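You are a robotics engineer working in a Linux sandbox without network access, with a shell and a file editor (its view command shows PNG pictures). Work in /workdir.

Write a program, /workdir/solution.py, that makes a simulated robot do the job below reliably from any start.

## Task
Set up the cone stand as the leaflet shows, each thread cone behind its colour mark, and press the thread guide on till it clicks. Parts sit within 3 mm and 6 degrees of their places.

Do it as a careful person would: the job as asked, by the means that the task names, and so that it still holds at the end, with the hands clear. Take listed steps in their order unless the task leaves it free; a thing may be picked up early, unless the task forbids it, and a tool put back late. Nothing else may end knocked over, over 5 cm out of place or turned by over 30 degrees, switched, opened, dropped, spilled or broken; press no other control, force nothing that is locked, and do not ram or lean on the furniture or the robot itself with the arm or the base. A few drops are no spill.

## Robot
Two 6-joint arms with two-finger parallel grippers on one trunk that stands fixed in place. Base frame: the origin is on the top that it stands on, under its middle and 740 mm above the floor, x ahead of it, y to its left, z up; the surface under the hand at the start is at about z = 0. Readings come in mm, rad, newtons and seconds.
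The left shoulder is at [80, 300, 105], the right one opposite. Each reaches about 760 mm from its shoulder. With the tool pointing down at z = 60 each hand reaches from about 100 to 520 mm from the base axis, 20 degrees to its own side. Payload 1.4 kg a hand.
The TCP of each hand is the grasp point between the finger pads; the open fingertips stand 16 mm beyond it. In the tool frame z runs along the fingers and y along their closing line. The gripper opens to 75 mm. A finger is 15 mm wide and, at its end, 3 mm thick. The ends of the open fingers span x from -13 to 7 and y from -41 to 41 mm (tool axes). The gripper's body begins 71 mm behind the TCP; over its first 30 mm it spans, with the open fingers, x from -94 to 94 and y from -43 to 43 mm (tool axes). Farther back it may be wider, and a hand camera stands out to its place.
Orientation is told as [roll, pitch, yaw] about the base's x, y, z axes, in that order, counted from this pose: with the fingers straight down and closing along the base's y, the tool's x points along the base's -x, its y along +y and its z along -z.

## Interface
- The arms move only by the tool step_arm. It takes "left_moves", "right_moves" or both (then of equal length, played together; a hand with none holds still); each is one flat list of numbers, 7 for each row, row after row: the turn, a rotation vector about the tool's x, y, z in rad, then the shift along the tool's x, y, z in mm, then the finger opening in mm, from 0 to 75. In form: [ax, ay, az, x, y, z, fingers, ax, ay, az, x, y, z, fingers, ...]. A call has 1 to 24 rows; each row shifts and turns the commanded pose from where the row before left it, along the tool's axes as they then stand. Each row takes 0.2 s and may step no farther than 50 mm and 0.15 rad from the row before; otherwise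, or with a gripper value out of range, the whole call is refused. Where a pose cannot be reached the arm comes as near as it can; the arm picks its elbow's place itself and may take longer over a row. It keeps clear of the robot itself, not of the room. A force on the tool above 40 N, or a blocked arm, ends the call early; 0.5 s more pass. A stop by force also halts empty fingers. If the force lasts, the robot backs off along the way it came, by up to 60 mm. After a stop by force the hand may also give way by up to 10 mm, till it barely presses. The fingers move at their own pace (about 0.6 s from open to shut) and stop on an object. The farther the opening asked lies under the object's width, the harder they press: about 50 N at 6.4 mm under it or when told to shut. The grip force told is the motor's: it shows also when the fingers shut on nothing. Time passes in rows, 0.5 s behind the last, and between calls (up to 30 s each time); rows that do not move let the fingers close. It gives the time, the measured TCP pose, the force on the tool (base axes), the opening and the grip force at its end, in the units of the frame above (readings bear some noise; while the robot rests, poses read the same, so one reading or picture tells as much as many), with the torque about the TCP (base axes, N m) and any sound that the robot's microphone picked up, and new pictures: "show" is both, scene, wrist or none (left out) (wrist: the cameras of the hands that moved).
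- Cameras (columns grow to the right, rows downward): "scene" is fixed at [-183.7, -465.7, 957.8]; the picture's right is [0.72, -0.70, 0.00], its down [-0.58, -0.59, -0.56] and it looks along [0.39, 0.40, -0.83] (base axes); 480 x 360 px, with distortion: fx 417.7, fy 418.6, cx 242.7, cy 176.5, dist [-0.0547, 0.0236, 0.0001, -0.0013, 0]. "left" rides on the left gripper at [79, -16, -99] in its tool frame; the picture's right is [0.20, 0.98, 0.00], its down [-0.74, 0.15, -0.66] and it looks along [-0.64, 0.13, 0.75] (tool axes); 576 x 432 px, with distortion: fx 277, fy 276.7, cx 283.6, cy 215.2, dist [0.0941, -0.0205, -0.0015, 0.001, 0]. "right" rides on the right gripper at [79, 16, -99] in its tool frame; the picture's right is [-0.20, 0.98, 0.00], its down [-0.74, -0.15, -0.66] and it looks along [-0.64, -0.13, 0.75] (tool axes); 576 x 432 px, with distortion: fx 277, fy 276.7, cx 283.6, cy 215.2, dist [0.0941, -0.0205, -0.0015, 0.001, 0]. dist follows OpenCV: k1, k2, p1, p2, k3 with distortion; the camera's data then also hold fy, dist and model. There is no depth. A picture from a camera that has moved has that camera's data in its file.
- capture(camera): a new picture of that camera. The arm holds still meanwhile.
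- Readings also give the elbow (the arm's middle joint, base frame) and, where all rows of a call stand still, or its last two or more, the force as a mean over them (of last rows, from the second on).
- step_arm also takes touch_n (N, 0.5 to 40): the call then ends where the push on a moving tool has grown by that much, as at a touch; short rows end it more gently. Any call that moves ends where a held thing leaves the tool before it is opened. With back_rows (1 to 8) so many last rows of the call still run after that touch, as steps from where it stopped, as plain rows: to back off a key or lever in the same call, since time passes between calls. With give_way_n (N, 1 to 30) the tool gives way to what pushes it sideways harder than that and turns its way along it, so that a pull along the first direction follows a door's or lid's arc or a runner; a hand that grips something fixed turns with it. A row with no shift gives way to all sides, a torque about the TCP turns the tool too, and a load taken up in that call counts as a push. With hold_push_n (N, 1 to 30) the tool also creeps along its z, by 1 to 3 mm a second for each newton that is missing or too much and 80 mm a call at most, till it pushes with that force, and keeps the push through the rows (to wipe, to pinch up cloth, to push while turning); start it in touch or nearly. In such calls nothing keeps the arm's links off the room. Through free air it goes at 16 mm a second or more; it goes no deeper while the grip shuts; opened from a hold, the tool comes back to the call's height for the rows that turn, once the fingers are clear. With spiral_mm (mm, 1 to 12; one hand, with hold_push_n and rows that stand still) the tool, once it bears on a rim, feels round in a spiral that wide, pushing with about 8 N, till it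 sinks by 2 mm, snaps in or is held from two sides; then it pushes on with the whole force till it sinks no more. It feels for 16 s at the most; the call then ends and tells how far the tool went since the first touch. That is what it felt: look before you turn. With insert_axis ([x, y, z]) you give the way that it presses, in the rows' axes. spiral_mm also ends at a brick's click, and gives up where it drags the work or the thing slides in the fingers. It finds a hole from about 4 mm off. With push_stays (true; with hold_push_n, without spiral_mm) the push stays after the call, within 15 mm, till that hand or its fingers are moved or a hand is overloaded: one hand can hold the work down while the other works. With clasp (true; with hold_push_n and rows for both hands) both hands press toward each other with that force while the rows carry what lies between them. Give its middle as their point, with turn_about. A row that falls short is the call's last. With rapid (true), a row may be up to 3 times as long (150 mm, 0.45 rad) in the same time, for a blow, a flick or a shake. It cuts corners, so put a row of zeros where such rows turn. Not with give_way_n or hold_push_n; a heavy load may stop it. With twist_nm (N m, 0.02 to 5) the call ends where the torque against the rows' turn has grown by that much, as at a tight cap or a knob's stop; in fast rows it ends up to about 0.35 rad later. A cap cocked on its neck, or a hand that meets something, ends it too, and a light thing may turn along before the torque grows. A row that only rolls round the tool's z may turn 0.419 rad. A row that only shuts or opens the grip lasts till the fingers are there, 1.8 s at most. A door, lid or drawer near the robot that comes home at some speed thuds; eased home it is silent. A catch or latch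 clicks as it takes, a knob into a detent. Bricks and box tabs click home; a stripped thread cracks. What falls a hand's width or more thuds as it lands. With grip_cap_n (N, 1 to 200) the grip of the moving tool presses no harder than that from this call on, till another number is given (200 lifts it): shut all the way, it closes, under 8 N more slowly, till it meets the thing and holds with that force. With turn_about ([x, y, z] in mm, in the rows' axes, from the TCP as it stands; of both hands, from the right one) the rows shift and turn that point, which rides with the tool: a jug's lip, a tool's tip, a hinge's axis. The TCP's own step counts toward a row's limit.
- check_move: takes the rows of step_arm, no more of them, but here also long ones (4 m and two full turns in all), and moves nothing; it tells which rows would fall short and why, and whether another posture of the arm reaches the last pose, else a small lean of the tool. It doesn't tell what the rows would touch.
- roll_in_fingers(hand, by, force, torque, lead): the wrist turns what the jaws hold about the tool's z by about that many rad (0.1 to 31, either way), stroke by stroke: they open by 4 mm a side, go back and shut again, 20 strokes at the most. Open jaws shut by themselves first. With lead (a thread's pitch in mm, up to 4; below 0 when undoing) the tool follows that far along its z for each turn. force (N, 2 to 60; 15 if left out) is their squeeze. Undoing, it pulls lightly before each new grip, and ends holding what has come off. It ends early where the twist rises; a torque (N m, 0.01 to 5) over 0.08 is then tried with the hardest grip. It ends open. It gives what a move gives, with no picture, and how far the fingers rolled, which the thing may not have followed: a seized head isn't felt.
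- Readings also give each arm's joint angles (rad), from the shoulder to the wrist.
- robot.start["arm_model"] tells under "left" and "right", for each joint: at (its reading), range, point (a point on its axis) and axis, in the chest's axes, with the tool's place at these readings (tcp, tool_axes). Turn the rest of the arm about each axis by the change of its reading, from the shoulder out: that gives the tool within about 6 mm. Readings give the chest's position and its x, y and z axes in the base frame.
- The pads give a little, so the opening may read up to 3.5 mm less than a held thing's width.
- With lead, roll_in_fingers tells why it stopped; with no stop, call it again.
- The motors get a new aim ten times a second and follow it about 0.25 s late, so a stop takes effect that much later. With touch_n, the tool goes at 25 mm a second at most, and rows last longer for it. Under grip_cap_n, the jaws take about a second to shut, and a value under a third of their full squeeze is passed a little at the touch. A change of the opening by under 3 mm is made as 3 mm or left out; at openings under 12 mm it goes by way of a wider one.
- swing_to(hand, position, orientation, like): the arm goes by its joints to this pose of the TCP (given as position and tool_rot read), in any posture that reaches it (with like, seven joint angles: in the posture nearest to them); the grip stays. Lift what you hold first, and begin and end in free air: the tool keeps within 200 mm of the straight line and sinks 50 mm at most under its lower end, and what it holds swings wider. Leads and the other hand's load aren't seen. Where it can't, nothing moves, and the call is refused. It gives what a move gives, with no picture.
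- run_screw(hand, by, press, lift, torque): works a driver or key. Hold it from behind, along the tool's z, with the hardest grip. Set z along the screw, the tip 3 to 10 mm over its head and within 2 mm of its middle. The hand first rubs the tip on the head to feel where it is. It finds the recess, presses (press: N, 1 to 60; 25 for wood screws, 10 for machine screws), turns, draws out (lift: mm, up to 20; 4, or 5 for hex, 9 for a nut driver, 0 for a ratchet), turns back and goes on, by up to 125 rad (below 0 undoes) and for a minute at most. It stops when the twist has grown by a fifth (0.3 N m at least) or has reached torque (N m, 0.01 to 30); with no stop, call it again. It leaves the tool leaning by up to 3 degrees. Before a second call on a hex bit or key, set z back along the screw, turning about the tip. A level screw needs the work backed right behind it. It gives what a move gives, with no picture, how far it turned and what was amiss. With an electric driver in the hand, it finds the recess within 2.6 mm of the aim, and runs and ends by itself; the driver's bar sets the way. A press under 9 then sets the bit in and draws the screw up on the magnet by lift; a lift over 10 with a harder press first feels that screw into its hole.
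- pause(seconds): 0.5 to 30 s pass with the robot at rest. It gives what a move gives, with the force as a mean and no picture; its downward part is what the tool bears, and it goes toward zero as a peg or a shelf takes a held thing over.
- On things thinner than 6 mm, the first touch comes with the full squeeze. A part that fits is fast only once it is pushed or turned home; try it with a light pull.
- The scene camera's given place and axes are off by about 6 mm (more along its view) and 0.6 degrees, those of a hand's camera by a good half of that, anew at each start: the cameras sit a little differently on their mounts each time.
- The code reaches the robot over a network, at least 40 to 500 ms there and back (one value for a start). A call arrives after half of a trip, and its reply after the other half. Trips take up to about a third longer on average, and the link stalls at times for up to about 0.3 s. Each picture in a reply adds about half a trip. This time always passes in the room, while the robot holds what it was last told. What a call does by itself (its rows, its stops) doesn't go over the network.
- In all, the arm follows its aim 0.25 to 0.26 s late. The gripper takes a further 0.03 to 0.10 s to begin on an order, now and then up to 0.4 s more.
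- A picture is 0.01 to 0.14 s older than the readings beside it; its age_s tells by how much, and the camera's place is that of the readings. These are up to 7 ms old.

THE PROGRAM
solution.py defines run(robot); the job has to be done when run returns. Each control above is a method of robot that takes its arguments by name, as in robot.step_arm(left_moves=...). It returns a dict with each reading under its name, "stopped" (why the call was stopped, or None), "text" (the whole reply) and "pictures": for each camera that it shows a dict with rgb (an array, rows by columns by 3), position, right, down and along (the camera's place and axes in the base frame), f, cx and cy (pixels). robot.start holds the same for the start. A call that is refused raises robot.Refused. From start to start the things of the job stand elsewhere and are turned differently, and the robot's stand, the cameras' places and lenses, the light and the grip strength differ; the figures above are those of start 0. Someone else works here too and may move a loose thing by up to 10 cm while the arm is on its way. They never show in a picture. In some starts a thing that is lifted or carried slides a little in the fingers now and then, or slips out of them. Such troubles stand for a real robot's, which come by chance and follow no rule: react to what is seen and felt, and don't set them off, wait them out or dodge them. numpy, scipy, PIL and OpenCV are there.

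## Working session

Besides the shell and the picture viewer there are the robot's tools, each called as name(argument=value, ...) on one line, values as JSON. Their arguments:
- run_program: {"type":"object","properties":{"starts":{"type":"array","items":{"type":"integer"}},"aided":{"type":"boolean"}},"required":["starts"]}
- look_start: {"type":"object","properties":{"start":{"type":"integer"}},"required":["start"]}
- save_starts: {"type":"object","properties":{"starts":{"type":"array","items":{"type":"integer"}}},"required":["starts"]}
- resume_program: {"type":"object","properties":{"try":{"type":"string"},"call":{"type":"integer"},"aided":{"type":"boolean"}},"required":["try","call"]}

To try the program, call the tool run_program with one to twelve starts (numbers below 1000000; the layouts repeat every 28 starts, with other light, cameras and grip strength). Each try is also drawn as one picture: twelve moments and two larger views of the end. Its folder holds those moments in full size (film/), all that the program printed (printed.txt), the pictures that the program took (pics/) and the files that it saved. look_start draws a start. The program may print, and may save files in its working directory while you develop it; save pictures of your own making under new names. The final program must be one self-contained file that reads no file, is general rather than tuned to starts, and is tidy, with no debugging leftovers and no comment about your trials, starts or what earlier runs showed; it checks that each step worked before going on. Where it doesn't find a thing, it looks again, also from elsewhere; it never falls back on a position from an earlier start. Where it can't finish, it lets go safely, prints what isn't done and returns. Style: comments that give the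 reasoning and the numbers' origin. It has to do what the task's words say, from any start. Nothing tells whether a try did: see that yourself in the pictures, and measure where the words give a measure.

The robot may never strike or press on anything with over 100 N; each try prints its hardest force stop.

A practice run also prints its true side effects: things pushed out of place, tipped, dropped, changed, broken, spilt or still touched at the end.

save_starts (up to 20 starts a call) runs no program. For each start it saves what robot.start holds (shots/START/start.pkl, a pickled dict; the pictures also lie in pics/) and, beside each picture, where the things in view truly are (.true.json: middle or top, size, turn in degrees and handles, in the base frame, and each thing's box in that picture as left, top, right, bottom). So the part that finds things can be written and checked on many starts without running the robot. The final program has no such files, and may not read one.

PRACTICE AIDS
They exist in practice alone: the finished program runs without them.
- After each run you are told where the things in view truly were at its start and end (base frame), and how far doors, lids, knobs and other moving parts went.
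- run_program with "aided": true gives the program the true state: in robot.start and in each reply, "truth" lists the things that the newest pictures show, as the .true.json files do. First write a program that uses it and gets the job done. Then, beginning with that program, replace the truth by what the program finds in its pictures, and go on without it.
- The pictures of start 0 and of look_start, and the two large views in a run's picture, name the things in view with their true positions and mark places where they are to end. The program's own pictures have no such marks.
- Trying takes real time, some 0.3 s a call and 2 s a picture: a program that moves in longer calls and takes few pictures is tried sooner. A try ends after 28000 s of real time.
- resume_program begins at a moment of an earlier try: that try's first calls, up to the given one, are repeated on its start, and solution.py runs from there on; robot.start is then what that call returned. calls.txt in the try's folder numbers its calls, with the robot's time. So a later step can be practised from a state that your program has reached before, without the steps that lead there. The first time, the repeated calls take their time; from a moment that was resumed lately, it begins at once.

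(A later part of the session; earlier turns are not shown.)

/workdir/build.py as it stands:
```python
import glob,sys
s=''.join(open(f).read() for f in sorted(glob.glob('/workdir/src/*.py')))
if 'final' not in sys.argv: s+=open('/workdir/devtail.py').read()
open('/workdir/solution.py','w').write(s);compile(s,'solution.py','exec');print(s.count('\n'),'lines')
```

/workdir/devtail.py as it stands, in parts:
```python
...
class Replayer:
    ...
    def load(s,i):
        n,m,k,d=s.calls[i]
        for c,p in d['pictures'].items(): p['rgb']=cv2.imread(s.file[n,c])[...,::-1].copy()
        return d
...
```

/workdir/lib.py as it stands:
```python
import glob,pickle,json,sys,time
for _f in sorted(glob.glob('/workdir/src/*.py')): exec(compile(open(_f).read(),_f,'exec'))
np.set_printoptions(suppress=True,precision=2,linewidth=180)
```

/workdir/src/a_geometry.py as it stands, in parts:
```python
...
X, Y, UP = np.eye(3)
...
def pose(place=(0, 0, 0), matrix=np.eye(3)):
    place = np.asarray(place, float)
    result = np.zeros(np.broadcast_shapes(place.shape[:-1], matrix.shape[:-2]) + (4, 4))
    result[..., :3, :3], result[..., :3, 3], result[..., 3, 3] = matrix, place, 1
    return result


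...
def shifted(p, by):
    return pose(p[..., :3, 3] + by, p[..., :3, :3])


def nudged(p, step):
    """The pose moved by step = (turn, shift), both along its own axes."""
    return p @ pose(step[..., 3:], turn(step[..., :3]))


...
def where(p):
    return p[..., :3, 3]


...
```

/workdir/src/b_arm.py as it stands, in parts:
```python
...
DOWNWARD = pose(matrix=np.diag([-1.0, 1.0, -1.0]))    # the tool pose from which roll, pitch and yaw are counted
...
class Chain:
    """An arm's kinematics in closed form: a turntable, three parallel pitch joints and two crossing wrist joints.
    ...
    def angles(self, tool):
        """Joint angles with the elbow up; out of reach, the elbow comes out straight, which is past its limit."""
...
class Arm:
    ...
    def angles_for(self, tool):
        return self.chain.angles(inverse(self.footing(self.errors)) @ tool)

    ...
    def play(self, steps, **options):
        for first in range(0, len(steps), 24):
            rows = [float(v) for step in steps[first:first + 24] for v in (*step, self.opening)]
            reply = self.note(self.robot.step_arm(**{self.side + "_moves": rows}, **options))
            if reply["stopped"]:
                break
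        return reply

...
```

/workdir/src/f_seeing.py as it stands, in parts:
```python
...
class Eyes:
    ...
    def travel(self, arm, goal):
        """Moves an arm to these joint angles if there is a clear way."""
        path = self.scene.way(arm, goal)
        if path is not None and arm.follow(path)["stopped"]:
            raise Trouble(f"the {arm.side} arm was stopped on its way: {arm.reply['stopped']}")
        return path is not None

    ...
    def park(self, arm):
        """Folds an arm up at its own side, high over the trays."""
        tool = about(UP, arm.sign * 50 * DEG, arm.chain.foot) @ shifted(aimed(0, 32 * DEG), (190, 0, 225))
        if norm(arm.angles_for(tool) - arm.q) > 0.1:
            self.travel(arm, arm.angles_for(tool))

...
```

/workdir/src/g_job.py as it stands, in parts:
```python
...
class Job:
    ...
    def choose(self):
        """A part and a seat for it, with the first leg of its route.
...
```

View /workdir/start0/pics/000_scene.png

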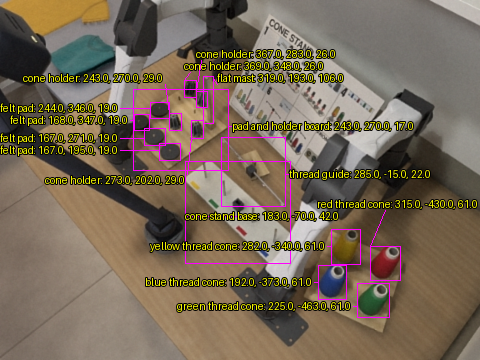

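```bash
cd /workdir; ls runs; ls runs/012_start3*; cat runs/012_start3*/dev.log; python3 - <<'E'
import pickle,glob,numpy as np
np.set_printoptions(suppress=True,precision=2,linewidth=200)
f=open(glob.glob('runs/012_start3*')[0]+'/calls.pkl','rb')
C=[]
try:
    while 1:C.append(pickle.load(f))
except EOFError:pass
for n,m,k,d in C[66:]:
    if m=='capture': print(n,m,k);continue
    h='left' if 'left_moves' in k else 'right'
    r=np.reshape(k[h+'_moves'],(-1,7))
    print(n,h,len(r),r[:,3:6].sum(0),{a:b for a,b in k.items() if 'moves' not in a},d['clock'],d[h+'_position'],d[h+'_force'],d['stopped'])
print(C[-1][3]['text'])
E
```

```text
002_start1
004_start0
005_start14
005_start25
005_start3
006_start3
007_start3
008_start3
009_start3
010_start3
011_start0
011_start6
011_start9
012_start0
012_start3
calls.pkl
calls.txt
cfg.json
dev.log
film
film.png
ov
pics
printed.txt
snap
solution.py
survey #67 38 sightings cost 67 mounts 0.99 0.94 [ 0.71 -0.86 -0.21  2.01  2.5  -4.53] [-0.58 -0.12  1.04  1.45 -1.97  2.73]
stock #67 21 views 11s missing []
    base [ 275 -122    5] l0 s0.00; pad [330 299  16] l0 s1.00; pad [252 224  16] l1 s0.99; pad [251 146  17] l0 s0.93; pad [252 300  17] l1 s0.96; holder [325 200  28] l1 s0.88; holder [428 184  27] l1 s0.89; holder [327 147  28] l1 s0.94; holder [434 328  27] l1 s0.91; yellow cone [ 418 -419   59] l0 s0.90; green cone [ 303 -492   59] l0 s1.00; red cone [ 397 -512   58] l0 s0.97; blue cone [ 324 -398   59] l0 s1.00; guide [400 -71  19] l1 s0.91; pad tray [327 223   3] l0 s0.98; cone tray [ 361 -455    2] l0 s0.99; guide rest [403 -90   3] l0 s0.99; mast [403 146 105] l0 s0.87; leaflet [538 -39  51] l0 s0.96
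== #67 228s felt pad [251. 146.  13.] -> [132.   0.  10.] right cost 1.1 tilt 24  0.0s
  see #77 v1 pad d[-0.6  0.2 -0.3] 0.7deg s0.81 n51 at [250.9 145.8  12.9] 
  #84 r 6r [254.4 153.1  58.6] F [1.1, 3.7, -0.2] w 69.1 0.0 {'touch_n': 6.0} stopped in row 4 (right hand): the force on the tool changed by as much as was asked; the commanded pose now lies on the row's line, as far along as the tool got
  feel #84 short 16.1 miss [-3.9 -6.5 14.2] F [1.1, 3.7, -0.2]
Traceback (most recent call last):
  File "solution.py", line 1623, in run
    try: devrun(_R[0])
         ~~~~~~^^^^^^^
  File "<string>", line 63, in devrun
  File "solution.py", line 1544, in run
    job.work()
    ~~~~~~~~^^
  File "solution.py", line 1538, in work
    self.advance()
    ~~~~~~~~~~~~^^
  File "<string>", line 54, in advance
  File "solution.py", line 1438, in advance
    self.pick(leg.arm, thing, leg.grip, leg.take)
    ~~~~~~~~~^^^^^^^^^^^^^^^^^^^^^^^^^^^^^^^^^^^^
  File "solution.py", line 1467, in pick
    raise Trouble(f"the fingers met something before the {kind.name}")
<run_path>.Trouble: the fingers met something before the felt pad

real 289 s cpu 60 s calls 84
66 left 5 [ 9.24 25.69  4.52] {} 227.9 [303.0, 260.5, 156.9] [-0.8, -0.3, 0.5] None
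67 capture {'camera': 'left'}
68 right 3 [0. 0. 0.] {} 243.1 [188.7, -451.8, 229.3] [0.6, -0.6, 0.1] None
69 left 24 [170.15  64.02 -86.1 ] {} 248.7 [213.0, 436.3, 217.6] [0.9, 0.5, 0.9] None
70 left 7 [  8.1   32.65 -13.67] {} 250.9 [184.7, 454.9, 229.3] [1.4, -1.5, 1.7] None
71 right 24 [-104.08  248.47   76.76] {} 256.5 [389.0, -281.7, 207.2] [-1.1, -0.4, 0.5] None
72 right 24 [-48.39 416.62 129.4 ] {} 262.1 [284.6, 107.4, 109.2] [-0.4, -2.2, -0.6] None
73 right 4 [ 0.   45.3  14.09] {} 263.6 [249.9, 136.3, 95.4] [-0.1, -0.6, -0.6] None
74 right 1 [-0.85  1.96  1.41] {} 264.6 [249.4, 138.2, 96.0] [-0.9, -1.0, 0.8] None
75 right 1 [0.73 0.63 1.3 ] {} 265.6 [248.6, 138.7, 92.9] [-0.3, -1.5, -0.4] None
76 right 1 [-0.64 -0.35 -1.47] {} 266.6 [248.8, 138.6, 93.6] [-0.4, 0.1, -0.5] None
77 capture {'camera': 'right'}
78 right 1 [-1.16  2.02 -1.21] {} 268.1 [247.1, 140.4, 93.1] [-0.7, -0.5, -0.7] None
79 right 3 [ 1.96 -0.15 29.47] {} 269.4 [252.4, 152.3, 71.0] [-1.3, -4.2, 1.4] None
80 right 1 [ 3.18 -1.54  3.85] {} 270.4 [253.4, 150.1, 65.1] [1.8, 3.6, 0.9] None
81 right 1 [-0.95  0.21 -0.68] {} 271.4 [253.7, 149.9, 64.8] [-0.5, -2.0, -1.2] None
82 right 1 [-1.13  0.57 -0.94] {} 272.4 [253.6, 151.8, 67.8] [-0.1, -0.5, 0.8] None
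83 right 1 [ 1.73 -0.33  0.97] {} 273.4 [252.7, 149.5, 61.0] [2.2, 4.4, 0.6] None
84 right 6 [-2.75  0.51 20.13] {'touch_n': 6.0} 275.0 [254.4, 153.1, 58.6] [1.1, 3.7, -0.2] stopped in row 4 (right hand): the force on the tool changed by as much as was asked; the commanded pose now lies on the row's line, as far along as the tool got
clock: 275.0
left_position: [184.5, 455.1, 229.0]
left_tool_rot: [0.09, -0.581, 0.762]
left_force: [0.0, 0.0, -0.4]
left_ft_torque: [0.01, 0.0, -0.02]
left_opening: 75.1
left_gripper_force: 0.0
left_joint angles: [-0.84, -0.548, 0.0, 1.852, 1.255, 1.618, -0.065]
left_elbow: [-19.0, 212.0, 330.1]
right_position: [254.4, 153.1, 58.6]
right_tool_rot: [-0.028, -0.489, 1.096]
right_force: [1.1, 3.7, -0.2]
right_ft_torque: [0.04, -0.03, 0.04]
right_opening: 69.1
right_gripper_force: 0.0
right_joint angles: [1.182, 0.602, 0.0, 1.332, 0.723, 1.639, 0.075]
right_elbow: [123.8, -143.0, 323.0]
right joints allow a turn about the tool's z of: [1.92, -2.094]
chest position: [-0.0, -0.1, 104.8]
chest axes: [[1.0, 0.0, 0.0], [0.0, 1.0, 0.0], [0.0, 0.0, 1.0]]
stopped in row 4 (right hand): the force on the tool changed by as much as was asked; the commanded pose now lies on the row's line, as far along as the tool got
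```

```bash
cd /workdir; cat > jq.py <<'E'
exec(open("/workdir/lib.py").read())
exec(open('/workdir/devtail.py').read())
R=Replayer(glob.glob('/workdir/runs/'+sys.argv[1]+'*')[0]);lo,hi=int(sys.argv[2]),int(sys.argv[3])
st=R.start if 'arm_model' in R.start else Replayer(glob.glob('/workdir/runs/012_start3*')[0]).start
ch={s:Chain(st['arm_model'][s],pose(st["chest position"], np.transpose(st["chest axes"]))) for s in('left','right')}
def rd(d,s): return pose(d[s+"_position"], Rotation.from_euler("xyz", d[s+"_tool_rot"]).as_matrix()) @ DOWNWARD
cmd={s:rd(R.start,s) for s in ch};last={}
for n,m,k,d in R.calls[1:]:
    for s in ch:
        if s+'_moves' in k:
            r=np.reshape(k[s+'_moves'],(-1,7));old=cmd[s]
            for row in r: cmd[s]=nudged(cmd[s],row[:6])
            qc=ch[s].angles(cmd[s]);qm=ch[s].angles(rd(d,s))
            if lo<=n<=hi: print(n,s[0],len(r),'dcmd',1000*(qc-ch[s].angles(old)),'dq',1000*(qm-last.get(s,qm)),'lag',1000*(qc-qm),'lagxyz',where(cmd[s])-where(rd(d,s)),d[s+'_force'])
            last[s]=qm
E
sed -i 's/precision=2,linewidth=200/precision=1,linewidth=250/' devtail.py; python3 jq.py 012_start3 1 84 | sed 's/  */ /g' | grep ' r ' | tail -42
```

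```text
3 r 9 dcmd [ -49.5 -195. 21.7 -52.6 -115.9 -36.3] dq [0. 0. 0. 0. 0. 0.] lag [ 2.4 -3.1 -0.9 -0.8 1.2 1. ] lagxyz [0.4 0.6 1.3] [3.9, -1.4, 3.2]
4 r 11 dcmd [ 1.4 -767. 693.6 9.6 112.8 431.3] dq [ 9. -767.3 690. 6.2 114.4 436.9] lag [-5.1 -2.8 2.8 2.7 -0.4 -4.6] lagxyz [-1.6 -0.4 -0.4] [0.2, -0.4, -1.6]
7 r 13 dcmd [ -88.1 -162.3 130.6 38.9 -2.6 -9.1] dq [ -89.1 -160.6 126.9 42.7 -1.6 -11.6] lag [-4. -4.6 6.5 -1.1 -1.4 -2.1] lagxyz [-1.1 0.2 -1.2] [0.4, -0.1, 0.6]
9 r 17 dcmd [-487.2 0.7 -15.7 0.7 47.7 -11.4] dq [-481.5 1. -9.6 1. 49.7 -7.2] lag [-9.7 -4.8 0.3 -1.3 -3.4 -6.4] lagxyz [-0.9 -0.4 0.5] [-0.2, 0.0, -0.3]
11 r 24 dcmd [928.9 13.4 4.2 -37.8 8. -1.4] dq [927. 10.5 3.7 -37. 11.3 4.8] lag [ -7.8 -1.9 0.8 -2.1 -6.7 -12.6] lagxyz [ 0.2 -0.5 0. ] [0.7, -0.9, -0.2]
12 r 2 dcmd [45.8 0.8 0.2 -1.9 0.4 0. ] dq [ 24.3 -1.1 0.7 -3.6 -13. -20.5] lag [13.7 -0. 0.3 -0.4 6.7 8. ] lagxyz [ 0.2 1.2 -0. ] [0.3, 0.0, 0.0]
14 r 20 dcmd [-471.1 319.6 -276. -47.2 -6.8 -4.4] dq [-457.1 320.7 -274.8 -43.8 0.7 1.8] lag [-0.3 -1.2 -0.8 -3.8 -0.7 1.8] lagxyz [ 0.9 -0.3 0.6] [-0.8, 1.3, -1.4]
16 r 23 dcmd [-776. -88.4 80.8 -2.6 -6.1 -7.8] dq [-772.6 -89.1 76.9 -6.1 -2.7 -6. ] lag [-3.7 -0.5 3. -0.3 -4.1 0. ] lagxyz [-0.2 0.4 -0.8] [1.6, -1.3, 1.6]
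18 r 24 dcmd [1079.7 3.4 0.2 0.5 -16.8 -22.3] dq [1071.5 5.8 -2.7 3.9 -25.2 -21.3] lag [ 4.5 -2.9 5.9 -3.8 4.3 -1. ] lagxyz [-0.2 0.2 -0.9] [-2.6, -0.2, -1.1]
19 r 12 dcmd [456.8 1.8 0.1 0.2 -5.2 -7.8] dq [460.7 2.1 -0.3 0.1 -1.6 -5. ] lag [ 0.5 -3.2 6.3 -3.7 0.7 -3.8] lagxyz [-0.3 -0.3 -1. ] [1.1, -0.3, -0.3]
21 r 18 dcmd [ 429.8 -248.2 211. 36.9 -5. -12.1] dq [ 432.4 -247.3 208.9 33.3 -3.5 -8.9] lag [-2.1 -4. 8.4 -0.1 -0.8 -6.9] lagxyz [-0.9 -1.3 -1.8] [0.5, -0.1, 1.7]
25 r 11 dcmd [ 75.9 83.9 -110.4 -23.6 13.1 61.8] dq [ 74.1 83.5 -104.6 -21.3 13.3 55.9] lag [-0.3 -3.5 2.6 -2.3 -0.9 -1. ] lagxyz [-0.1 -0. -0.1] [0.9, -0.9, -1.1]
27 r 18 dcmd [ 360.6 -113.5 114.5 -67.4 265. 1295.8] dq [ 363.3 -113.4 110.6 -63. 263.3 1293.8] lag [-3. -3.6 6.5 -6.8 0.8 1. ] lagxyz [ 0.8 0.1 -0.8] [0.4, 0.0, 1.0]
29 r 24 dcmd [ -767.7 -61.7 53.2 27.5 -513.2 -2431.2] dq [ -763.6 -64.3 54. 17.4 -510. -2419.4] lag [ -7.2 -1. 5.6 3.4 -2.5 -10.8] lagxyz [-0.8 -1.3 -1.8] [0.6, 3.0, 1.4]
30 r 4 dcmd [ -84.5 -6.8 5.9 3. -56.4 -267.5] dq [ -86.4 -6. 7. 4.6 -53.4 -273. ] lag [-5.2 -1.9 4.4 1.8 -5.5 -5.2] lagxyz [-0.9 -0.2 -1.3] [0.8, 1.2, 1.7]
32 r 21 dcmd [ 604.2 198.6 -189.5 58.6 425.2 195.1] dq [ 598.7 194.6 -182.4 56.9 419.6 193. ] lag [ 0.2 2.2 -2.7 3.6 0.1 -3.2] lagxyz [-0.1 -0.1 0.3] [0.8, -0.1, -0.7]
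34 r 24 dcmd [-1001.1 283.4 -173.9 -113.4 -157.8 625.8] dq [-995.5 280.3 -175.8 -106.7 -152.1 624.6] lag [-5.4 5.3 -0.7 -3. -5.6 -2. ] lagxyz [ 1.2 -0.7 -1. ] [-0.3, 0.3, -0.1]
35 r 11 dcmd [-378.3 107.9 -66.3 -42.8 -60.2 236.8] dq [-380.5 109.2 -65. -40.9 -65.8 232.2] lag [-3.2 4. -2.1 -4.9 0.1 2.6] lagxyz [ 1.2 -1.6 -0.2] [-0.5, 0.6, -1.5]
37 r 14 dcmd [ -41.8 -72.4 93. -72.4 41.7 1241.9] dq [ -45.4 -66.9 87.6 -75.3 38.9 1243.1] lag [ 0.4 -1.4 3.2 -2.1 2.9 1.4] lagxyz [-0.3 -0.2 -0.6] [1.0, -0.1, 1.7]
39 r 24 dcmd [ -93. -74.1 95.2 -20.2 -187.5 -1828.3] dq [ -86.9 -76.1 94.8 -17.3 -180. -1821.2] lag [-5.7 0.5 3.7 -5.1 -4.6 -5.6] lagxyz [ 0.1 -1.2 -0.9] [0.8, -0.8, 0.6]
40 r 6 dcmd [ -25.8 -20.6 26.4 -5.6 -52.1 -507.4] dq [ -22. -22.6 28.5 -9.8 -47.2 -501. ] lag [ -9.5 2.5 1.6 -0.8 -9.4 -12. ] lagxyz [-0.3 -1.3 -0.9] [1.6, -1.6, 2.2]
42 r 24 dcmd [ 865.9 410. -509.7 94.6 -28.5 786.9] dq [ 861. 412.4 -514. 96.7 -30.8 780.1] lag [-4.6 0.1 6. -3. -7.2 -5.3] lagxyz [ 0.1 -0.6 -1.5] [-0.7, -0.2, -1.5]
43 r 21 dcmd [ 733.5 349.1 -428. 77. -22.4 665.9] dq [ 724.9 354.3 -440.5 86.6 -28. 658.6] lag [ 4. -5.1 18.5 -12.7 -1.5 2. ] lagxyz [-1.8 0.9 -2.5] [2.7, 2.9, 3.3]
45 r 24 dcmd [-844. -498.9 437.8 -17.4 187.2 -9.1] dq [-836.9 -498.1 445.1 -23.7 185.1 -3.4] lag [-3.2 -6. 11.3 -6.4 0.6 -3.7] lagxyz [-0.6 -1.3 -1.2] [0.3, 0.1, 1.8]
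46 r 24 dcmd [-875. -509.6 439.4 -12.3 191.2 -14.9] dq [-864.8 -515.7 443.7 -15.3 204.3 -6.3] lag [-13.4 0.1 6.9 -3.3 -12.5 -12.3] lagxyz [-0.8 -0.8 -2. ] [0.3, -0.8, 0.7]
47 r 1 dcmd [-19. -11. 9.4 -0.3 4. -0.4] dq [-25.3 -10.1 12. -0.4 -6.6 -6.9] lag [-7.1 -0.8 4.4 -3.3 -1.9 -5.8] lagxyz [-0.9 -1. -0.9] [0.9, 0.3, -0.2]
68 r 3 dcmd [0. 0. 0. 0. 0. 0.] dq [-0.5 -1.6 2.9 -1.3 -0.3 -0.4] lag [-6.5 0.8 1.5 -2. -1.6 -5.4] lagxyz [-0.7 -1.1 -0.4] [0.6, -0.6, 0.1]
71 r 24 dcmd [ 899.4 487. -247.6 -187.3 -4.7 43.8] dq [ 892.2 481.3 -241.6 -186.2 -4.4 39.2] lag [ 0.6 6.5 -4.5 -3.1 -1.9 -0.8] lagxyz [ 2.1 0.7 -0.3] [-1.1, -0.4, 0.5]
72 r 24 dcmd [ 997.4 540.9 -272.9 -210.9 -5.8 48.9] dq [ 998.7 545.5 -284.1 -205.4 1.3 49.2] lag [-0.8 1.9 6.8 -8.6 -8.9 -1.1] lagxyz [-0.7 0.9 -2.5] [-0.4, -2.2, -0.6]
73 r 4 dcmd [ 93.3 50.8 -25.8 -19.7 -0.5 4.6] dq [ 91.8 52.8 -26.7 -19.3 -3.1 0.9] lag [ 0.8 -0.1 7.6 -9. -6.3 2.5] lagxyz [-1.3 0.9 -1.8] [-0.1, -0.6, -0.6]
74 r 1 dcmd [ 1.8 4. -1.9 -4.8 -5.2 1.8] dq [ 0.7 -0.7 0.6 -7.2 -3.8 4.8] lag [ 1.9 4.6 5.1 -6.7 -7.6 -0.4] lagxyz [-1.8 1.1 -3.3] [-0.9, -1.0, 0.8]
75 r 1 dcmd [ 1.1 4.7 -2.5 2.3 -1.3 -3. ] dq [ 0.6 7.6 -1.2 0.3 -5. -4.5] lag [ 2.3 1.7 3.8 -4.6 -4. 1.1] lagxyz [-1.6 0.9 -1.7] [-0.3, -1.5, -0.4]
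76 r 1 dcmd [ 0.4 -2.9 -1.2 2. 3.6 1.5] dq [-0.5 -0.1 -2.6 2.7 -0.2 -0.5] lag [ 3.3 -1. 5.1 -5.3 -0.1 3. ] lagxyz [-1.6 0.7 -0.8] [-0.4, 0.1, -0.5]
78 r 1 dcmd [ 9.6 -6.7 7. -9.6 16.5 3.4] dq [ 10.5 -1.3 6.1 -10.4 17.5 3.8] lag [ 2.4 -6.4 6. -4.5 -1.1 2.6] lagxyz [-1.5 0.3 1.3] [-0.7, -0.5, -0.7]
79 r 3 dcmd [ -4.7 56. 20.8 -79.8 -2.7 -3. ] dq [ -0.2 50.8 12. -73.7 2.2 0.3] lag [ -2.1 -1.2 14.8 -10.6 -6. -0.7] lagxyz [-0.4 -1.2 -3.5] [-1.3, -4.2, 1.4]
80 r 1 dcmd [-4.5 5.1 9. -6.2 -4.9 -3.4] dq [ -5.3 1.8 18.6 -13.8 -5.6 -1.8] lag [-1.3 2.1 5.2 -2.9 -5.3 -2.3] lagxyz [-0.4 -0.7 -2.5] [1.8, 3.6, 0.9]
81 r 1 dcmd [ 0.8 3. -9.3 7.6 0.7 -1.6] dq [-0.8 -0.2 1.5 -1.3 -0.4 -0.7] lag [ 0.3 5.3 -5.6 6. -4.2 -3.3] lagxyz [-0.7 0.1 -1.1] [-0.5, -2.0, -1.2]
82 r 1 dcmd [ 1.5 3.3 -10.9 9. 1.1 -0.9] dq [ 2.7 10.9 -30.6 24.7 1.7 -5.4] lag [-0.9 -2.4 14.1 -9.7 -4.9 1.2] lagxyz [-0.9 -1. -2.8] [-0.1, -0.5, 0.8]
83 r 1 dcmd [ -1.2 -7.5 19.5 -15.7 -0.6 4.5] dq [ -1.8 -3.8 31.8 -24. -2.6 9.2] lag [-0.3 -6.1 1.9 -1.4 -3. -3.6] lagxyz [-0.1 0.2 2.4] [2.2, 4.4, 0.6]
84 r 6 dcmd [ -0.9 51.9 -15.1 -44.9 1.3 -6.1] dq [ 1.1 9.8 -3.4 -15.1 4.3 -1.1] lag [ -2.3 36. -9.8 -31.2 -6. -8.6] lagxyz [ 3.5 7.2 -11.7] [1.1, 3.7, -0.2]
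```

```bash
cd /workdir; cat > exp1.py <<'E'
arm=job.arms[1];sc=job.scene
thing,seat,leg=job.choose()
job.eyes.park(job.arms[0])
goal=shifted(leg.take,60*UP)
job.eyes.travel(arm,arm.angles_for(goal))
def mv(d,n=1,still=0,**o):
    s=np.r_[0,0,0,arm.reading[:3,:3].T@np.array(d,float)]/n
    arm.play([s]*n+[np.zeros(6)]*still,**o)
for i in range(6): mv((0,0,0))
for ax in (Y,UP):
  for sg in (1,-1):
    for i in range(10): mv(sg*ax*0.7)
for i in range(3): mv((0,0,0))
for n in (1,8):
  for sg in (1,-1,1,-1):
    mv(sg*Y*6,n);mv((0,0,0))
for sg in (1,-1,1,-1):
    mv(sg*UP*30,8,touch_n=15);mv((0,0,0))
raise Enough
E
python3 - <<'E'
import json
json.dump({"resume":["012_start3",67],"code":open('/workdir/exp1.py').read()},open('/workdir/devcfg.json','w'))
E
python3 build.py
```

```text
1635 lines
```

resume_program(try="012_start3", call=67)

```text
start 3: the program ran to its end; ended at 333 s after 78 calls; force stops 0; side effects: none; picture: runs/013_start3/film.png
truly, at the start (base frame, mm): cone stand base middle [285.0, -120.0, 42.0], turned -85.0 degrees; flat mast middle [412.0, 147.0, 106.0], turned -90.0 degrees; felt pad middle [261.0, 300.0, 19.0], turned -90.0 degrees; cone holder middle [334.0, 201.0, 29.0], turned 92.0 degrees; yellow thread cone middle [431.0, -419.0, 61.0], turned -102.0 degrees; felt pad middle [261.0, 224.0, 19.0], turned -90.0 degrees; cone holder middle [336.0, 148.0, 29.0], turned -90.0 degrees; green thread cone middle [316.0, -492.0, 61.0], turned -102.0 degrees; felt pad middle [260.0, 148.0, 19.0], turned -90.0 degrees; cone holder middle [441.0, 328.0, 29.0], turned 139.0 degrees; red thread cone middle [410.0, -512.0, 61.0], turned -102.0 degrees; felt pad middle [337.0, 300.0, 19.0], turned -90.0 degrees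; cone holder middle [436.0, 187.0, 29.0], turned 169.0 degrees; blue thread cone middle [337.0, -398.0, 61.0], turned -102.0 degrees; thread guide middle [410.0, -69.0, 22.0], turned -88.0 degrees; thread cone board middle [373.0, -455.0, 12.0], turned -102.0 degrees
truly, at the end (base frame, mm): cone stand base middle [285.0, -120.0, 42.0], turned -85.0 degrees; flat mast middle [412.0, 147.0, 106.0], turned -90.0 degrees; felt pad middle [261.0, 300.0, 19.0], turned -90.0 degrees; cone holder middle [334.0, 201.0, 29.0], turned 92.0 degrees; yellow thread cone middle [431.0, -419.0, 61.0], turned -102.0 degrees; felt pad middle [261.0, 224.0, 19.0], turned -90.0 degrees; cone holder middle [336.0, 148.0, 29.0], turned -90.0 degrees; green thread cone middle [316.0, -492.0, 61.0], turned -102.0 degrees; felt pad middle [260.0, 148.0, 19.0], turned -90.0 degrees; cone holder middle [441.0, 328.0, 29.0], turned 139.0 degrees; red thread cone middle [410.0, -512.0, 61.0], turned -102.0 degrees; felt pad middle [337.0, 300.0, 19.0], turned -90.0 degrees; cone holder middle [436.0, 187.0, 29.0], turned 169.0 degrees; blue thread cone middle [337.0, -398.0, 61.0], turned -102.0 degrees; thread guide middle [410.0, -69.0, 22.0], turned -88.0 degrees; pad and holder board middle [337.0, 224.0, 17.0], turned -90.0 degrees
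```

```bash
cd /workdir; cat runs/013*/dev.log | tail -3; python3 jq.py 013_start3 1 999 | sed 's/  */ /g' | grep ' r ' | sed 's/dcmd \[[^]]*\] //'
```

```text
== #67 228s felt pad [251. 146.  13.] -> [132.   0.  10.] right cost 1.1 tilt 24  0.0s
limit reached
real 93 s cpu 1 s calls 145
70 r 24 dq [0. 0. 0. 0. 0. 0.] lag [ 4.8 0.2 0.5 -7. -2.7 -0.8] lagxyz [1.5 2.1 0.3] [-1.6, -0.3, -1.5]
71 r 24 dq [ 985.1 587.4 -376.5 -156.4 -5.7 43.2] lag [ 2.8 0.3 5.2 -10. -3.5 -0.9] lagxyz [-0.9 2.1 -1.1] [2.8, 3.8, 1.5]
72 r 6 dq [144.5 86. -52.8 -25. 0.4 7.9] lag [ 2.2 0.5 3.3 -8.3 -4.9 -2.5] lagxyz [-1.2 1.8 -0.8] [-0.1, -1.0, 0.0]
73 r 1 dq [-0.7 -0.6 0.5 -1. -1.8 0.2] lag [ 2.9 1.2 2.9 -7.3 -3.1 -2.7] lagxyz [-1.3 1.7 -1. ] [-0.7, -0.7, -0.3]
74 r 1 dq [0. 0. 0. 0. 0. 0.] lag [ 2.9 1.2 2.9 -7.3 -3.1 -2.7] lagxyz [-1.3 1.7 -1. ] [-1.2, -0.5, 0.9]
75 r 1 dq [0. 0. 0. 0. 0. 0.] lag [ 2.9 1.2 2.9 -7.3 -3.1 -2.7] lagxyz [-1.3 1.7 -1. ] [-0.1, -0.4, -0.6]
76 r 1 dq [0. 0. 0. 0. 0. 0.] lag [ 2.9 1.2 2.9 -7.3 -3.1 -2.7] lagxyz [-1.3 1.7 -1. ] [-0.2, -0.3, -0.5]
77 r 1 dq [0. 0. 0. 0. 0. 0.] lag [ 2.9 1.2 2.9 -7.3 -3.1 -2.7] lagxyz [-1.3 1.7 -1. ] [0.2, -0.3, -0.5]
78 r 1 dq [0. 0. 0. 0. 0. 0.] lag [ 2.9 1.2 2.9 -7.3 -3.1 -2.7] lagxyz [-1.3 1.7 -1. ] [-0.1, -1.1, -1.1]
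79 r 1 dq [0. 0. 0. 0. 0. 0.] lag [ 3.5 4.4 -2.3 -5.2 -2.9 -2.2] lagxyz [-1.3 2.4 -1. ] [-0.2, -0.3, -0.3]
80 r 1 dq [ 1.3 4.9 -7.4 0.5 0.3 0.2] lag [ 2.7 2.7 -0.2 -3.7 -2.9 -1.9] lagxyz [-1.3 1.5 -1. ] [0.2, -0.2, -0.2]
81 r 1 dq [-0.9 4.3 -6.3 2. 0.5 1. ] lag [ 4.3 1.6 0.8 -3.6 -3.1 -2.3] lagxyz [-2.1 1.6 -0.8] [-2.0, -6.9, -0.9]
82 r 1 dq [ 1.4 2. -2.7 -1.3 -0.1 -0.6] lag [ 3.4 2.8 -1.8 -0.2 -2.7 -1.2] lagxyz [-1.8 1.2 -0.8] [-0.1, -1.5, -1.2]
83 r 1 dq [0. 0. 0. 0. 0. 0.] lag [ 4. 6.1 -7.1 1.9 -2.4 -0.7] lagxyz [-1.8 1.9 -0.8] [-0.7, -1.9, -0.5]
84 r 1 dq [ 0.6 9.6 -12.8 3.3 0.3 0.5] lag [ 4. -0.2 0.3 0.7 -2.4 -0.7] lagxyz [-2.3 0.7 -0.1] [0.0, -2.2, -0.9]
85 r 1 dq [ 0. 0. -0.5 0.4 0. 0. ] lag [ 4.6 3. -4.6 2.4 -2.2 -0.2] lagxyz [-2.3 1.4 -0.2] [-1.2, -2.0, -0.7]
86 r 1 dq [-0.1 2.4 -5.2 2.7 -0. -0.1] lag [ 5.2 3.9 -4.9 1.9 -1.9 0.4] lagxyz [-2.5 1.7 -0.5] [-2.1, -5.7, -1.6]
87 r 1 dq [-0.1 0.7 -1.1 0.4 -0.1 -0.1] lag [ 5.9 6.6 -9.3 3.6 -1.6 1. ] lagxyz [-2.6 2.3 -0.5] [-0.2, -1.5, -0.7]
88 r 1 dq [ 2.2 5.5 -8. 1.6 1.1 1.9] lag [ 4.4 4.5 -6.8 4.3 -2.4 -0.3] lagxyz [-2.2 1.4 -0.3] [-0.4, -2.4, -0.1]
89 r 1 dq [0. 0. 0. 0. 0. 0.] lag [ 3.8 1.1 -1.3 2.1 -2.6 -0.8] lagxyz [-2.2 0.7 -0.3] [-1.4, -1.4, -0.5]
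90 r 1 dq [-0.3 -0.2 0. 1.1 -0.2 -0.2] lag [ 3.5 -2. 4.1 -1.3 -2.7 -1.1] lagxyz [-2.2 0.3 -0.3] [-0.2, -0.6, 0.1]
91 r 1 dq [0. 0. 0. 0. 0. 0.] lag [ 2.9 -5.4 9.6 -3.4 -3. -1.7] lagxyz [-2.2 -0.4 -0.3] [0.0, -1.2, 1.1]
92 r 1 dq [-0.5 -3.4 12.6 -4.2 -0.6 -0.2] lag [ 2.8 -5.2 2.4 -1.4 -2.6 -1.9] lagxyz [-1.7 0.5 1.8] [0.5, 0.3, 0.7]
93 r 1 dq [-0.1 -0.5 1.2 -0.7 -0. -0.1] lag [ 2.3 -8. 6.6 -2.8 -2.9 -2.4] lagxyz [-1.7 -0.1 1.9] [0.1, 0.9, 0.6]
94 r 1 dq [-0.7 -1.9 7.6 -1.7 0.4 -0.4] lag [ 2.4 -9.4 4.3 -3.3 -3.5 -2.5] lagxyz [-1.6 0.5 3.3] [1.1, 1.7, 0.7]
95 r 1 dq [-0.3 -2.2 3.1 1.1 -1.3 -0.2] lag [ 2.1 -10.4 6.6 -6.4 -2.5 -2.8] lagxyz [-1.2 0.6 3.3] [1.4, 3.7, 0.4]
96 r 1 dq [-0.5 -7.6 10.8 -3.2 -0.2 -0.4] lag [ 1.9 -6.1 1.1 -5.3 -2.6 -2.9] lagxyz [-0.8 1.4 2.9] [0.3, 2.2, 0.5]
97 r 1 dq [ 0.9 -0.3 4.6 -3.1 2.3 0.9] lag [ 0.4 -9. 1.8 -4.2 -5.2 -4.3] lagxyz [-0.6 0.9 4. ] [0.4, 2.7, 0.0]
98 r 1 dq [-0.1 -0.5 0.8 -0.3 -0. -0.1] lag [ -0.1 -11.7 6.3 -6. -5.5 -4.8] lagxyz [-0.6 0.3 4. ] [0.4, 1.3, 0.5]
99 r 1 dq [ 0. 0. -0.5 0.4 0. 0. ] lag [ -0.1 -11.5 3.6 -3.5 -5.5 -4.8] lagxyz [-0.6 0.3 4.6] [-0.1, 1.2, -0.3]
100 r 1 dq [-0.3 0. -3.7 2.7 -0.1 -0.3] lag [ 0.2 -11.3 4.1 -3.3 -5.4 -4.5] lagxyz [-0.8 0.2 4.3] [-0.3, 2.2, 1.2]
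101 r 1 dq [ 0.4 -1.5 2.4 -0.9 0.2 0.4] lag [-0.3 -9.5 -1.5 0.6 -5.6 -4.9] lagxyz [-0.5 0.4 5. ] [-0.5, 0.1, -1.2]
102 r 1 dq [ 0.1 2.4 -6.4 6.1 -0.1 0.2] lag [ -0.4 -11.7 1.7 -2.5 -5.5 -5.1] lagxyz [-0.4 0.4 5.2] [0.9, 0.7, -0.2]
103 r 1 dq [-0.5 -1.1 1. 0.1 -0.2 -0.4] lag [ 0. -10.3 -2.6 0.4 -5.3 -4.7] lagxyz [-0.5 0.7 5.7] [0.3, 0.1, -1.1]
104 r 1 dq [ 1. -2.8 -3.8 0.4 -1. -1.1] lag [-1. -7.2 -2.1 3. -4.3 -3.6] lagxyz [-0.2 -0.2 3.9] [0.6, -1.6, -3.2]
105 r 1 dq [-1.4 1.6 -2.8 3.3 1.1 0.7] lag [ 0.4 -8.5 -2.6 2.7 -5.5 -4.3] lagxyz [-0.9 0.3 4.7] [-0.4, -0.8, 0.3]
106 r 1 dq [ 0.4 0.9 -2. 3.1 0. 0.4] lag [ 0. -9.1 -3.9 2.5 -5.5 -4.7] lagxyz [-0.6 0.5 5.4] [-0.5, -2.7, -1.4]
107 r 1 dq [-0.3 0.3 -5.7 5.4 -0.1 -0.3] lag [ 0.3 -9.1 -1.5 0.2 -5.4 -4.4] lagxyz [-0.7 0.6 4.8] [-1.0, -0.4, -0.1]
108 r 1 dq [ 0.1 -0.6 0.1 0.4 0.1 0.1] lag [ 0.2 -8.1 -5. 2.7 -5.4 -4.5] lagxyz [-0.6 0.7 5.3] [-0.3, 0.0, -0.4]
109 r 1 dq [ 0. 0. -0.5 0.4 0. 0. ] lag [ 0.2 -8.5 -1.2 -0.7 -5.4 -4.5] lagxyz [-0.6 0.7 4.5] [-0.7, -0.6, -1.1]
110 r 1 dq [ 0.2 -0.2 0.3 -0.1 0.1 0.2] lag [-0. -8.7 1.8 -3.6 -5.5 -4.7] lagxyz [-0.5 0.7 3.8] [0.6, 1.9, 0.2]
111 r 1 dq [ 0. -0.2 2.4 -2.1 0. 0. ] lag [-0. -8.8 2.7 -4.5 -5.5 -4.7] lagxyz [-0.5 0.7 3.6] [1.7, 0.9, 1.0]
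112 r 1 dq [-0.5 -1.5 4.8 -3.3 -0.2 -0.4] lag [ 0.4 -7.6 1.2 -4.1 -5.3 -4.3] lagxyz [-0.6 1. 3.5] [0.2, 2.3, 1.2]
113 r 1 dq [-0.1 -0.5 0.8 -0.3 -0. -0.1] lag [ 0.5 -7.4 3.7 -6.8 -5.2 -4.2] lagxyz [-0.6 1.1 2.8] [-1.1, 1.2, 0.5]
114 r 1 dq [-0.6 0.5 -0.5 -0.1 -0.3 -0.5] lag [ 1.1 -8.2 7.4 -9.6 -5. -3.7] lagxyz [-0.9 1.1 2.2] [-0.2, -0.2, 0.2]
115 r 1 dq [ 0.5 -1.7 9.2 -7.4 0.2 0.5] lag [ 0.6 -6.8 1.5 -5.2 -5.2 -4.1] lagxyz [-0.6 1.2 3.1] [0.5, 1.8, 0.3]
116 r 1 dq [ 0.9 -0.8 1.8 -3.1 -0.3 -1. ] lag [-0.3 -6.3 2.9 -5. -4.9 -3.1] lagxyz [-0.3 0.7 2.4] [2.0, 3.7, 2.2]
117 r 1 dq [-0.9 -1. 8.3 -5.2 0.4 1.1] lag [ 0.6 -5.5 -2.2 -2.8 -5.2 -4.1] lagxyz [-0.5 1.4 3.5] [0.5, 0.9, 0.8]
118 r 1 dq [-0.4 0.3 0.3 -0.6 -0.2 -0.4] lag [ 1. -6. 0.7 -5.1 -5. -3.8] lagxyz [-0.7 1.4 3. ] [0.0, 1.4, 0.1]
119 r 1 dq [ 0. 0. -0.5 0.4 0. 0. ] lag [ 1. -6.1 1.1 -5.5 -5. -3.8] lagxyz [-0.7 1.4 2.9] [0.2, 0.1, 0.6]
120 r 1 dq [0. 0. 0. 0. 0. 0.] lag [ 1. -6.1 1.1 -5.5 -5. -3.8] lagxyz [-0.7 1.4 2.9] [0.9, 0.2, 0.6]
121 r 1 dq [0. 0. 0. 0. 0. 0.] lag [ 1. -6.1 1.1 -5.5 -5. -3.8] lagxyz [-0.7 1.4 2.9] [-0.4, 1.0, -0.2]
122 r 1 dq [ 2.3 19.3 -47. 13.7 0.1 1.5] lag [ 3.7 2.7 2.1 -1. -2.8 -0.8] lagxyz [-2.2 0.7 -1.9] [-1.5, -3.7, -0.9]
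123 r 1 dq [ 0. 0.1 -0.5 0.4 0. 0. ] lag [ 3.7 2.7 2.6 -1.4 -2.8 -0.8] lagxyz [-2.2 0.7 -2. ] [-0.9, -1.0, 0.2]
124 r 1 dq [ -1.7 -12.2 42.4 -11.2 -0.2 -0.8] lag [ 0.3 -13.2 5.9 -8.1 -5. -4.5] lagxyz [-0.5 0.9 5. ] [1.2, 1.9, 1.3]
125 r 1 dq [ 0.2 -0.2 0.8 -0.5 0.1 0.2] lag [ 0.1 -13. 5.1 -7.6 -5.1 -4.7] lagxyz [-0.4 0.9 5.1] [0.0, 1.3, 0.6]
126 r 1 dq [ 2.7 12. -45. 14. 0.7 1.7] lag [ 2.5 3.1 3.9 -3.2 -3.4 -1.9] lagxyz [-1.6 0.6 -2.5] [-0.9, -2.5, -0.5]
127 r 1 dq [ 0.1 -2.4 4.2 -3.7 0.2 -0. ] lag [ 2.4 5.5 -0.3 0.5 -3.6 -1.9] lagxyz [-1.6 0.6 -2.6] [-0.4, -1.0, 0.3]
128 r 1 dq [ -5. -11.3 42. -12.8 -2.3 -1.1] lag [ 2.3 -11.2 3.4 -4.5 -3.6 -5.3] lagxyz [-1.3 0.9 4.6] [2.1, 7.4, 2.0]
129 r 1 dq [ 2.5 0.2 -1.9 1.9 2.7 1.3] lag [ -0.1 -11.4 5.2 -6.4 -6.3 -6.7] lagxyz [-0.5 0.6 4.2] [1.5, 1.4, -1.2]
130 r 8 dq [ 3.5 10.7 -33. 8.3 -0.3 0.8] lag [ 1.5 6. -7.9 3.6 -3.7 -2.9] lagxyz [-0.8 1.2 -0.6] [-1.0, -1.4, -0.2]
131 r 1 dq [-0.6 4.4 -6.4 2. -0.3 -0.5] lag [ 2.1 1.6 -1.4 1.6 -3.4 -2.3] lagxyz [-1.4 0.5 -0.4] [-0.7, -1.5, 0.2]
132 r 8 dq [ -2.1 -16.5 41.1 -12.7 -1.8 -1.4] lag [ -0.9 -10. 3.3 -3.6 -3.9 -5.5] lagxyz [0.1 0.1 4. ] [0.6, 1.4, -1.1]
133 r 1 dq [-0.7 2. -2.2 2.3 0.4 1.3] lag [ -0.2 -12. 5.5 -5.9 -4.3 -6.7] lagxyz [-0.2 0.3 4.4] [1.2, 1.3, 0.4]
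134 r 8 dq [ 2.7 12.1 -38.3 11.2 1.5 0. ] lag [ 2.1 4. -2.4 1.2 -3.5 -2.3] lagxyz [-1.3 0.8 -1.3] [0.0, -2.2, 0.0]
135 r 1 dq [ 0. 0.1 -0.5 0.4 0. 0. ] lag [ 2.1 3.9 -1.9 0.7 -3.5 -2.3] lagxyz [-1.3 0.8 -1.4] [-0.2, -2.6, 0.1]
136 r 8 dq [-2.9 -9.4 31.5 -7.1 -0.4 -2. ] lag [ -0. -14.7 12.3 -10.1 -5.4 -4.8] lagxyz [-0.7 0. 3.8] [-0.2, 2.4, -0.2]
137 r 1 dq [0. 0. 0. 0. 0. 0.] lag [ -0. -14.7 12.3 -10.1 -5.4 -4.8] lagxyz [-0.7 0. 3.8] [0.6, 1.7, -0.2]
138 r 8 dq [ -1.3 4.1 -136. 118.8 -1.6 -1.6] lag [ 1.1 2.7 -6.9 5. -3.8 -3.3] lagxyz [-0.9 0.6 0.5] [-1.0, -0.8, -0.3]
139 r 1 dq [0. 0. 0. 0. 0. 0.] lag [ 1.1 2.7 -6.9 5. -3.8 -3.3] lagxyz [-0.9 0.6 0.5] [-0.6, -0.9, -1.0]
140 r 8 dq [ 1.6 -8.6 140.8 -121. 1.9 1.9] lag [ -0.4 -12.1 10.8 -9.1 -5.7 -5. ] lagxyz [-0.5 0.1 2.9] [0.4, 1.9, 0.5]
141 r 1 dq [-0. 0.8 2.4 -2.2 -0.1 0. ] lag [ -0.4 -12.9 8.4 -6.9 -5.6 -5. ] lagxyz [-0.5 0.1 3.9] [0.7, 1.8, 0.9]
142 r 8 dq [ -2. 7. -143.8 125.6 -2.1 -2.2] lag [ 1.5 1.3 -2.8 1.2 -3.5 -3. ] lagxyz [-1. 0.7 0.1] [-1.2, -3.9, -1.3]
143 r 1 dq [ 0.1 0.8 -2.1 1.3 0. 0.1] lag [ 1.4 0.6 -0.7 -0.1 -3.6 -3. ] lagxyz [-1. 0.6 -0.1] [-0.6, -1.5, -0.7]
144 r 8 dq [ 2.4 -9.2 143.3 -123.9 1.5 0.8] lag [ -0.9 -13.2 13.7 -10.9 -5. -3.7] lagxyz [-0.3 -0.3 2.6] [2.6, 7.4, 1.6]
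145 r 1 dq [-1.5 -1.3 4.4 -4.1 0.3 0.4] lag [ 0.5 -11.9 9.3 -6.8 -5.3 -4.1] lagxyz [-1. 0. 3.1] [0.4, 1.7, 0.4]
```

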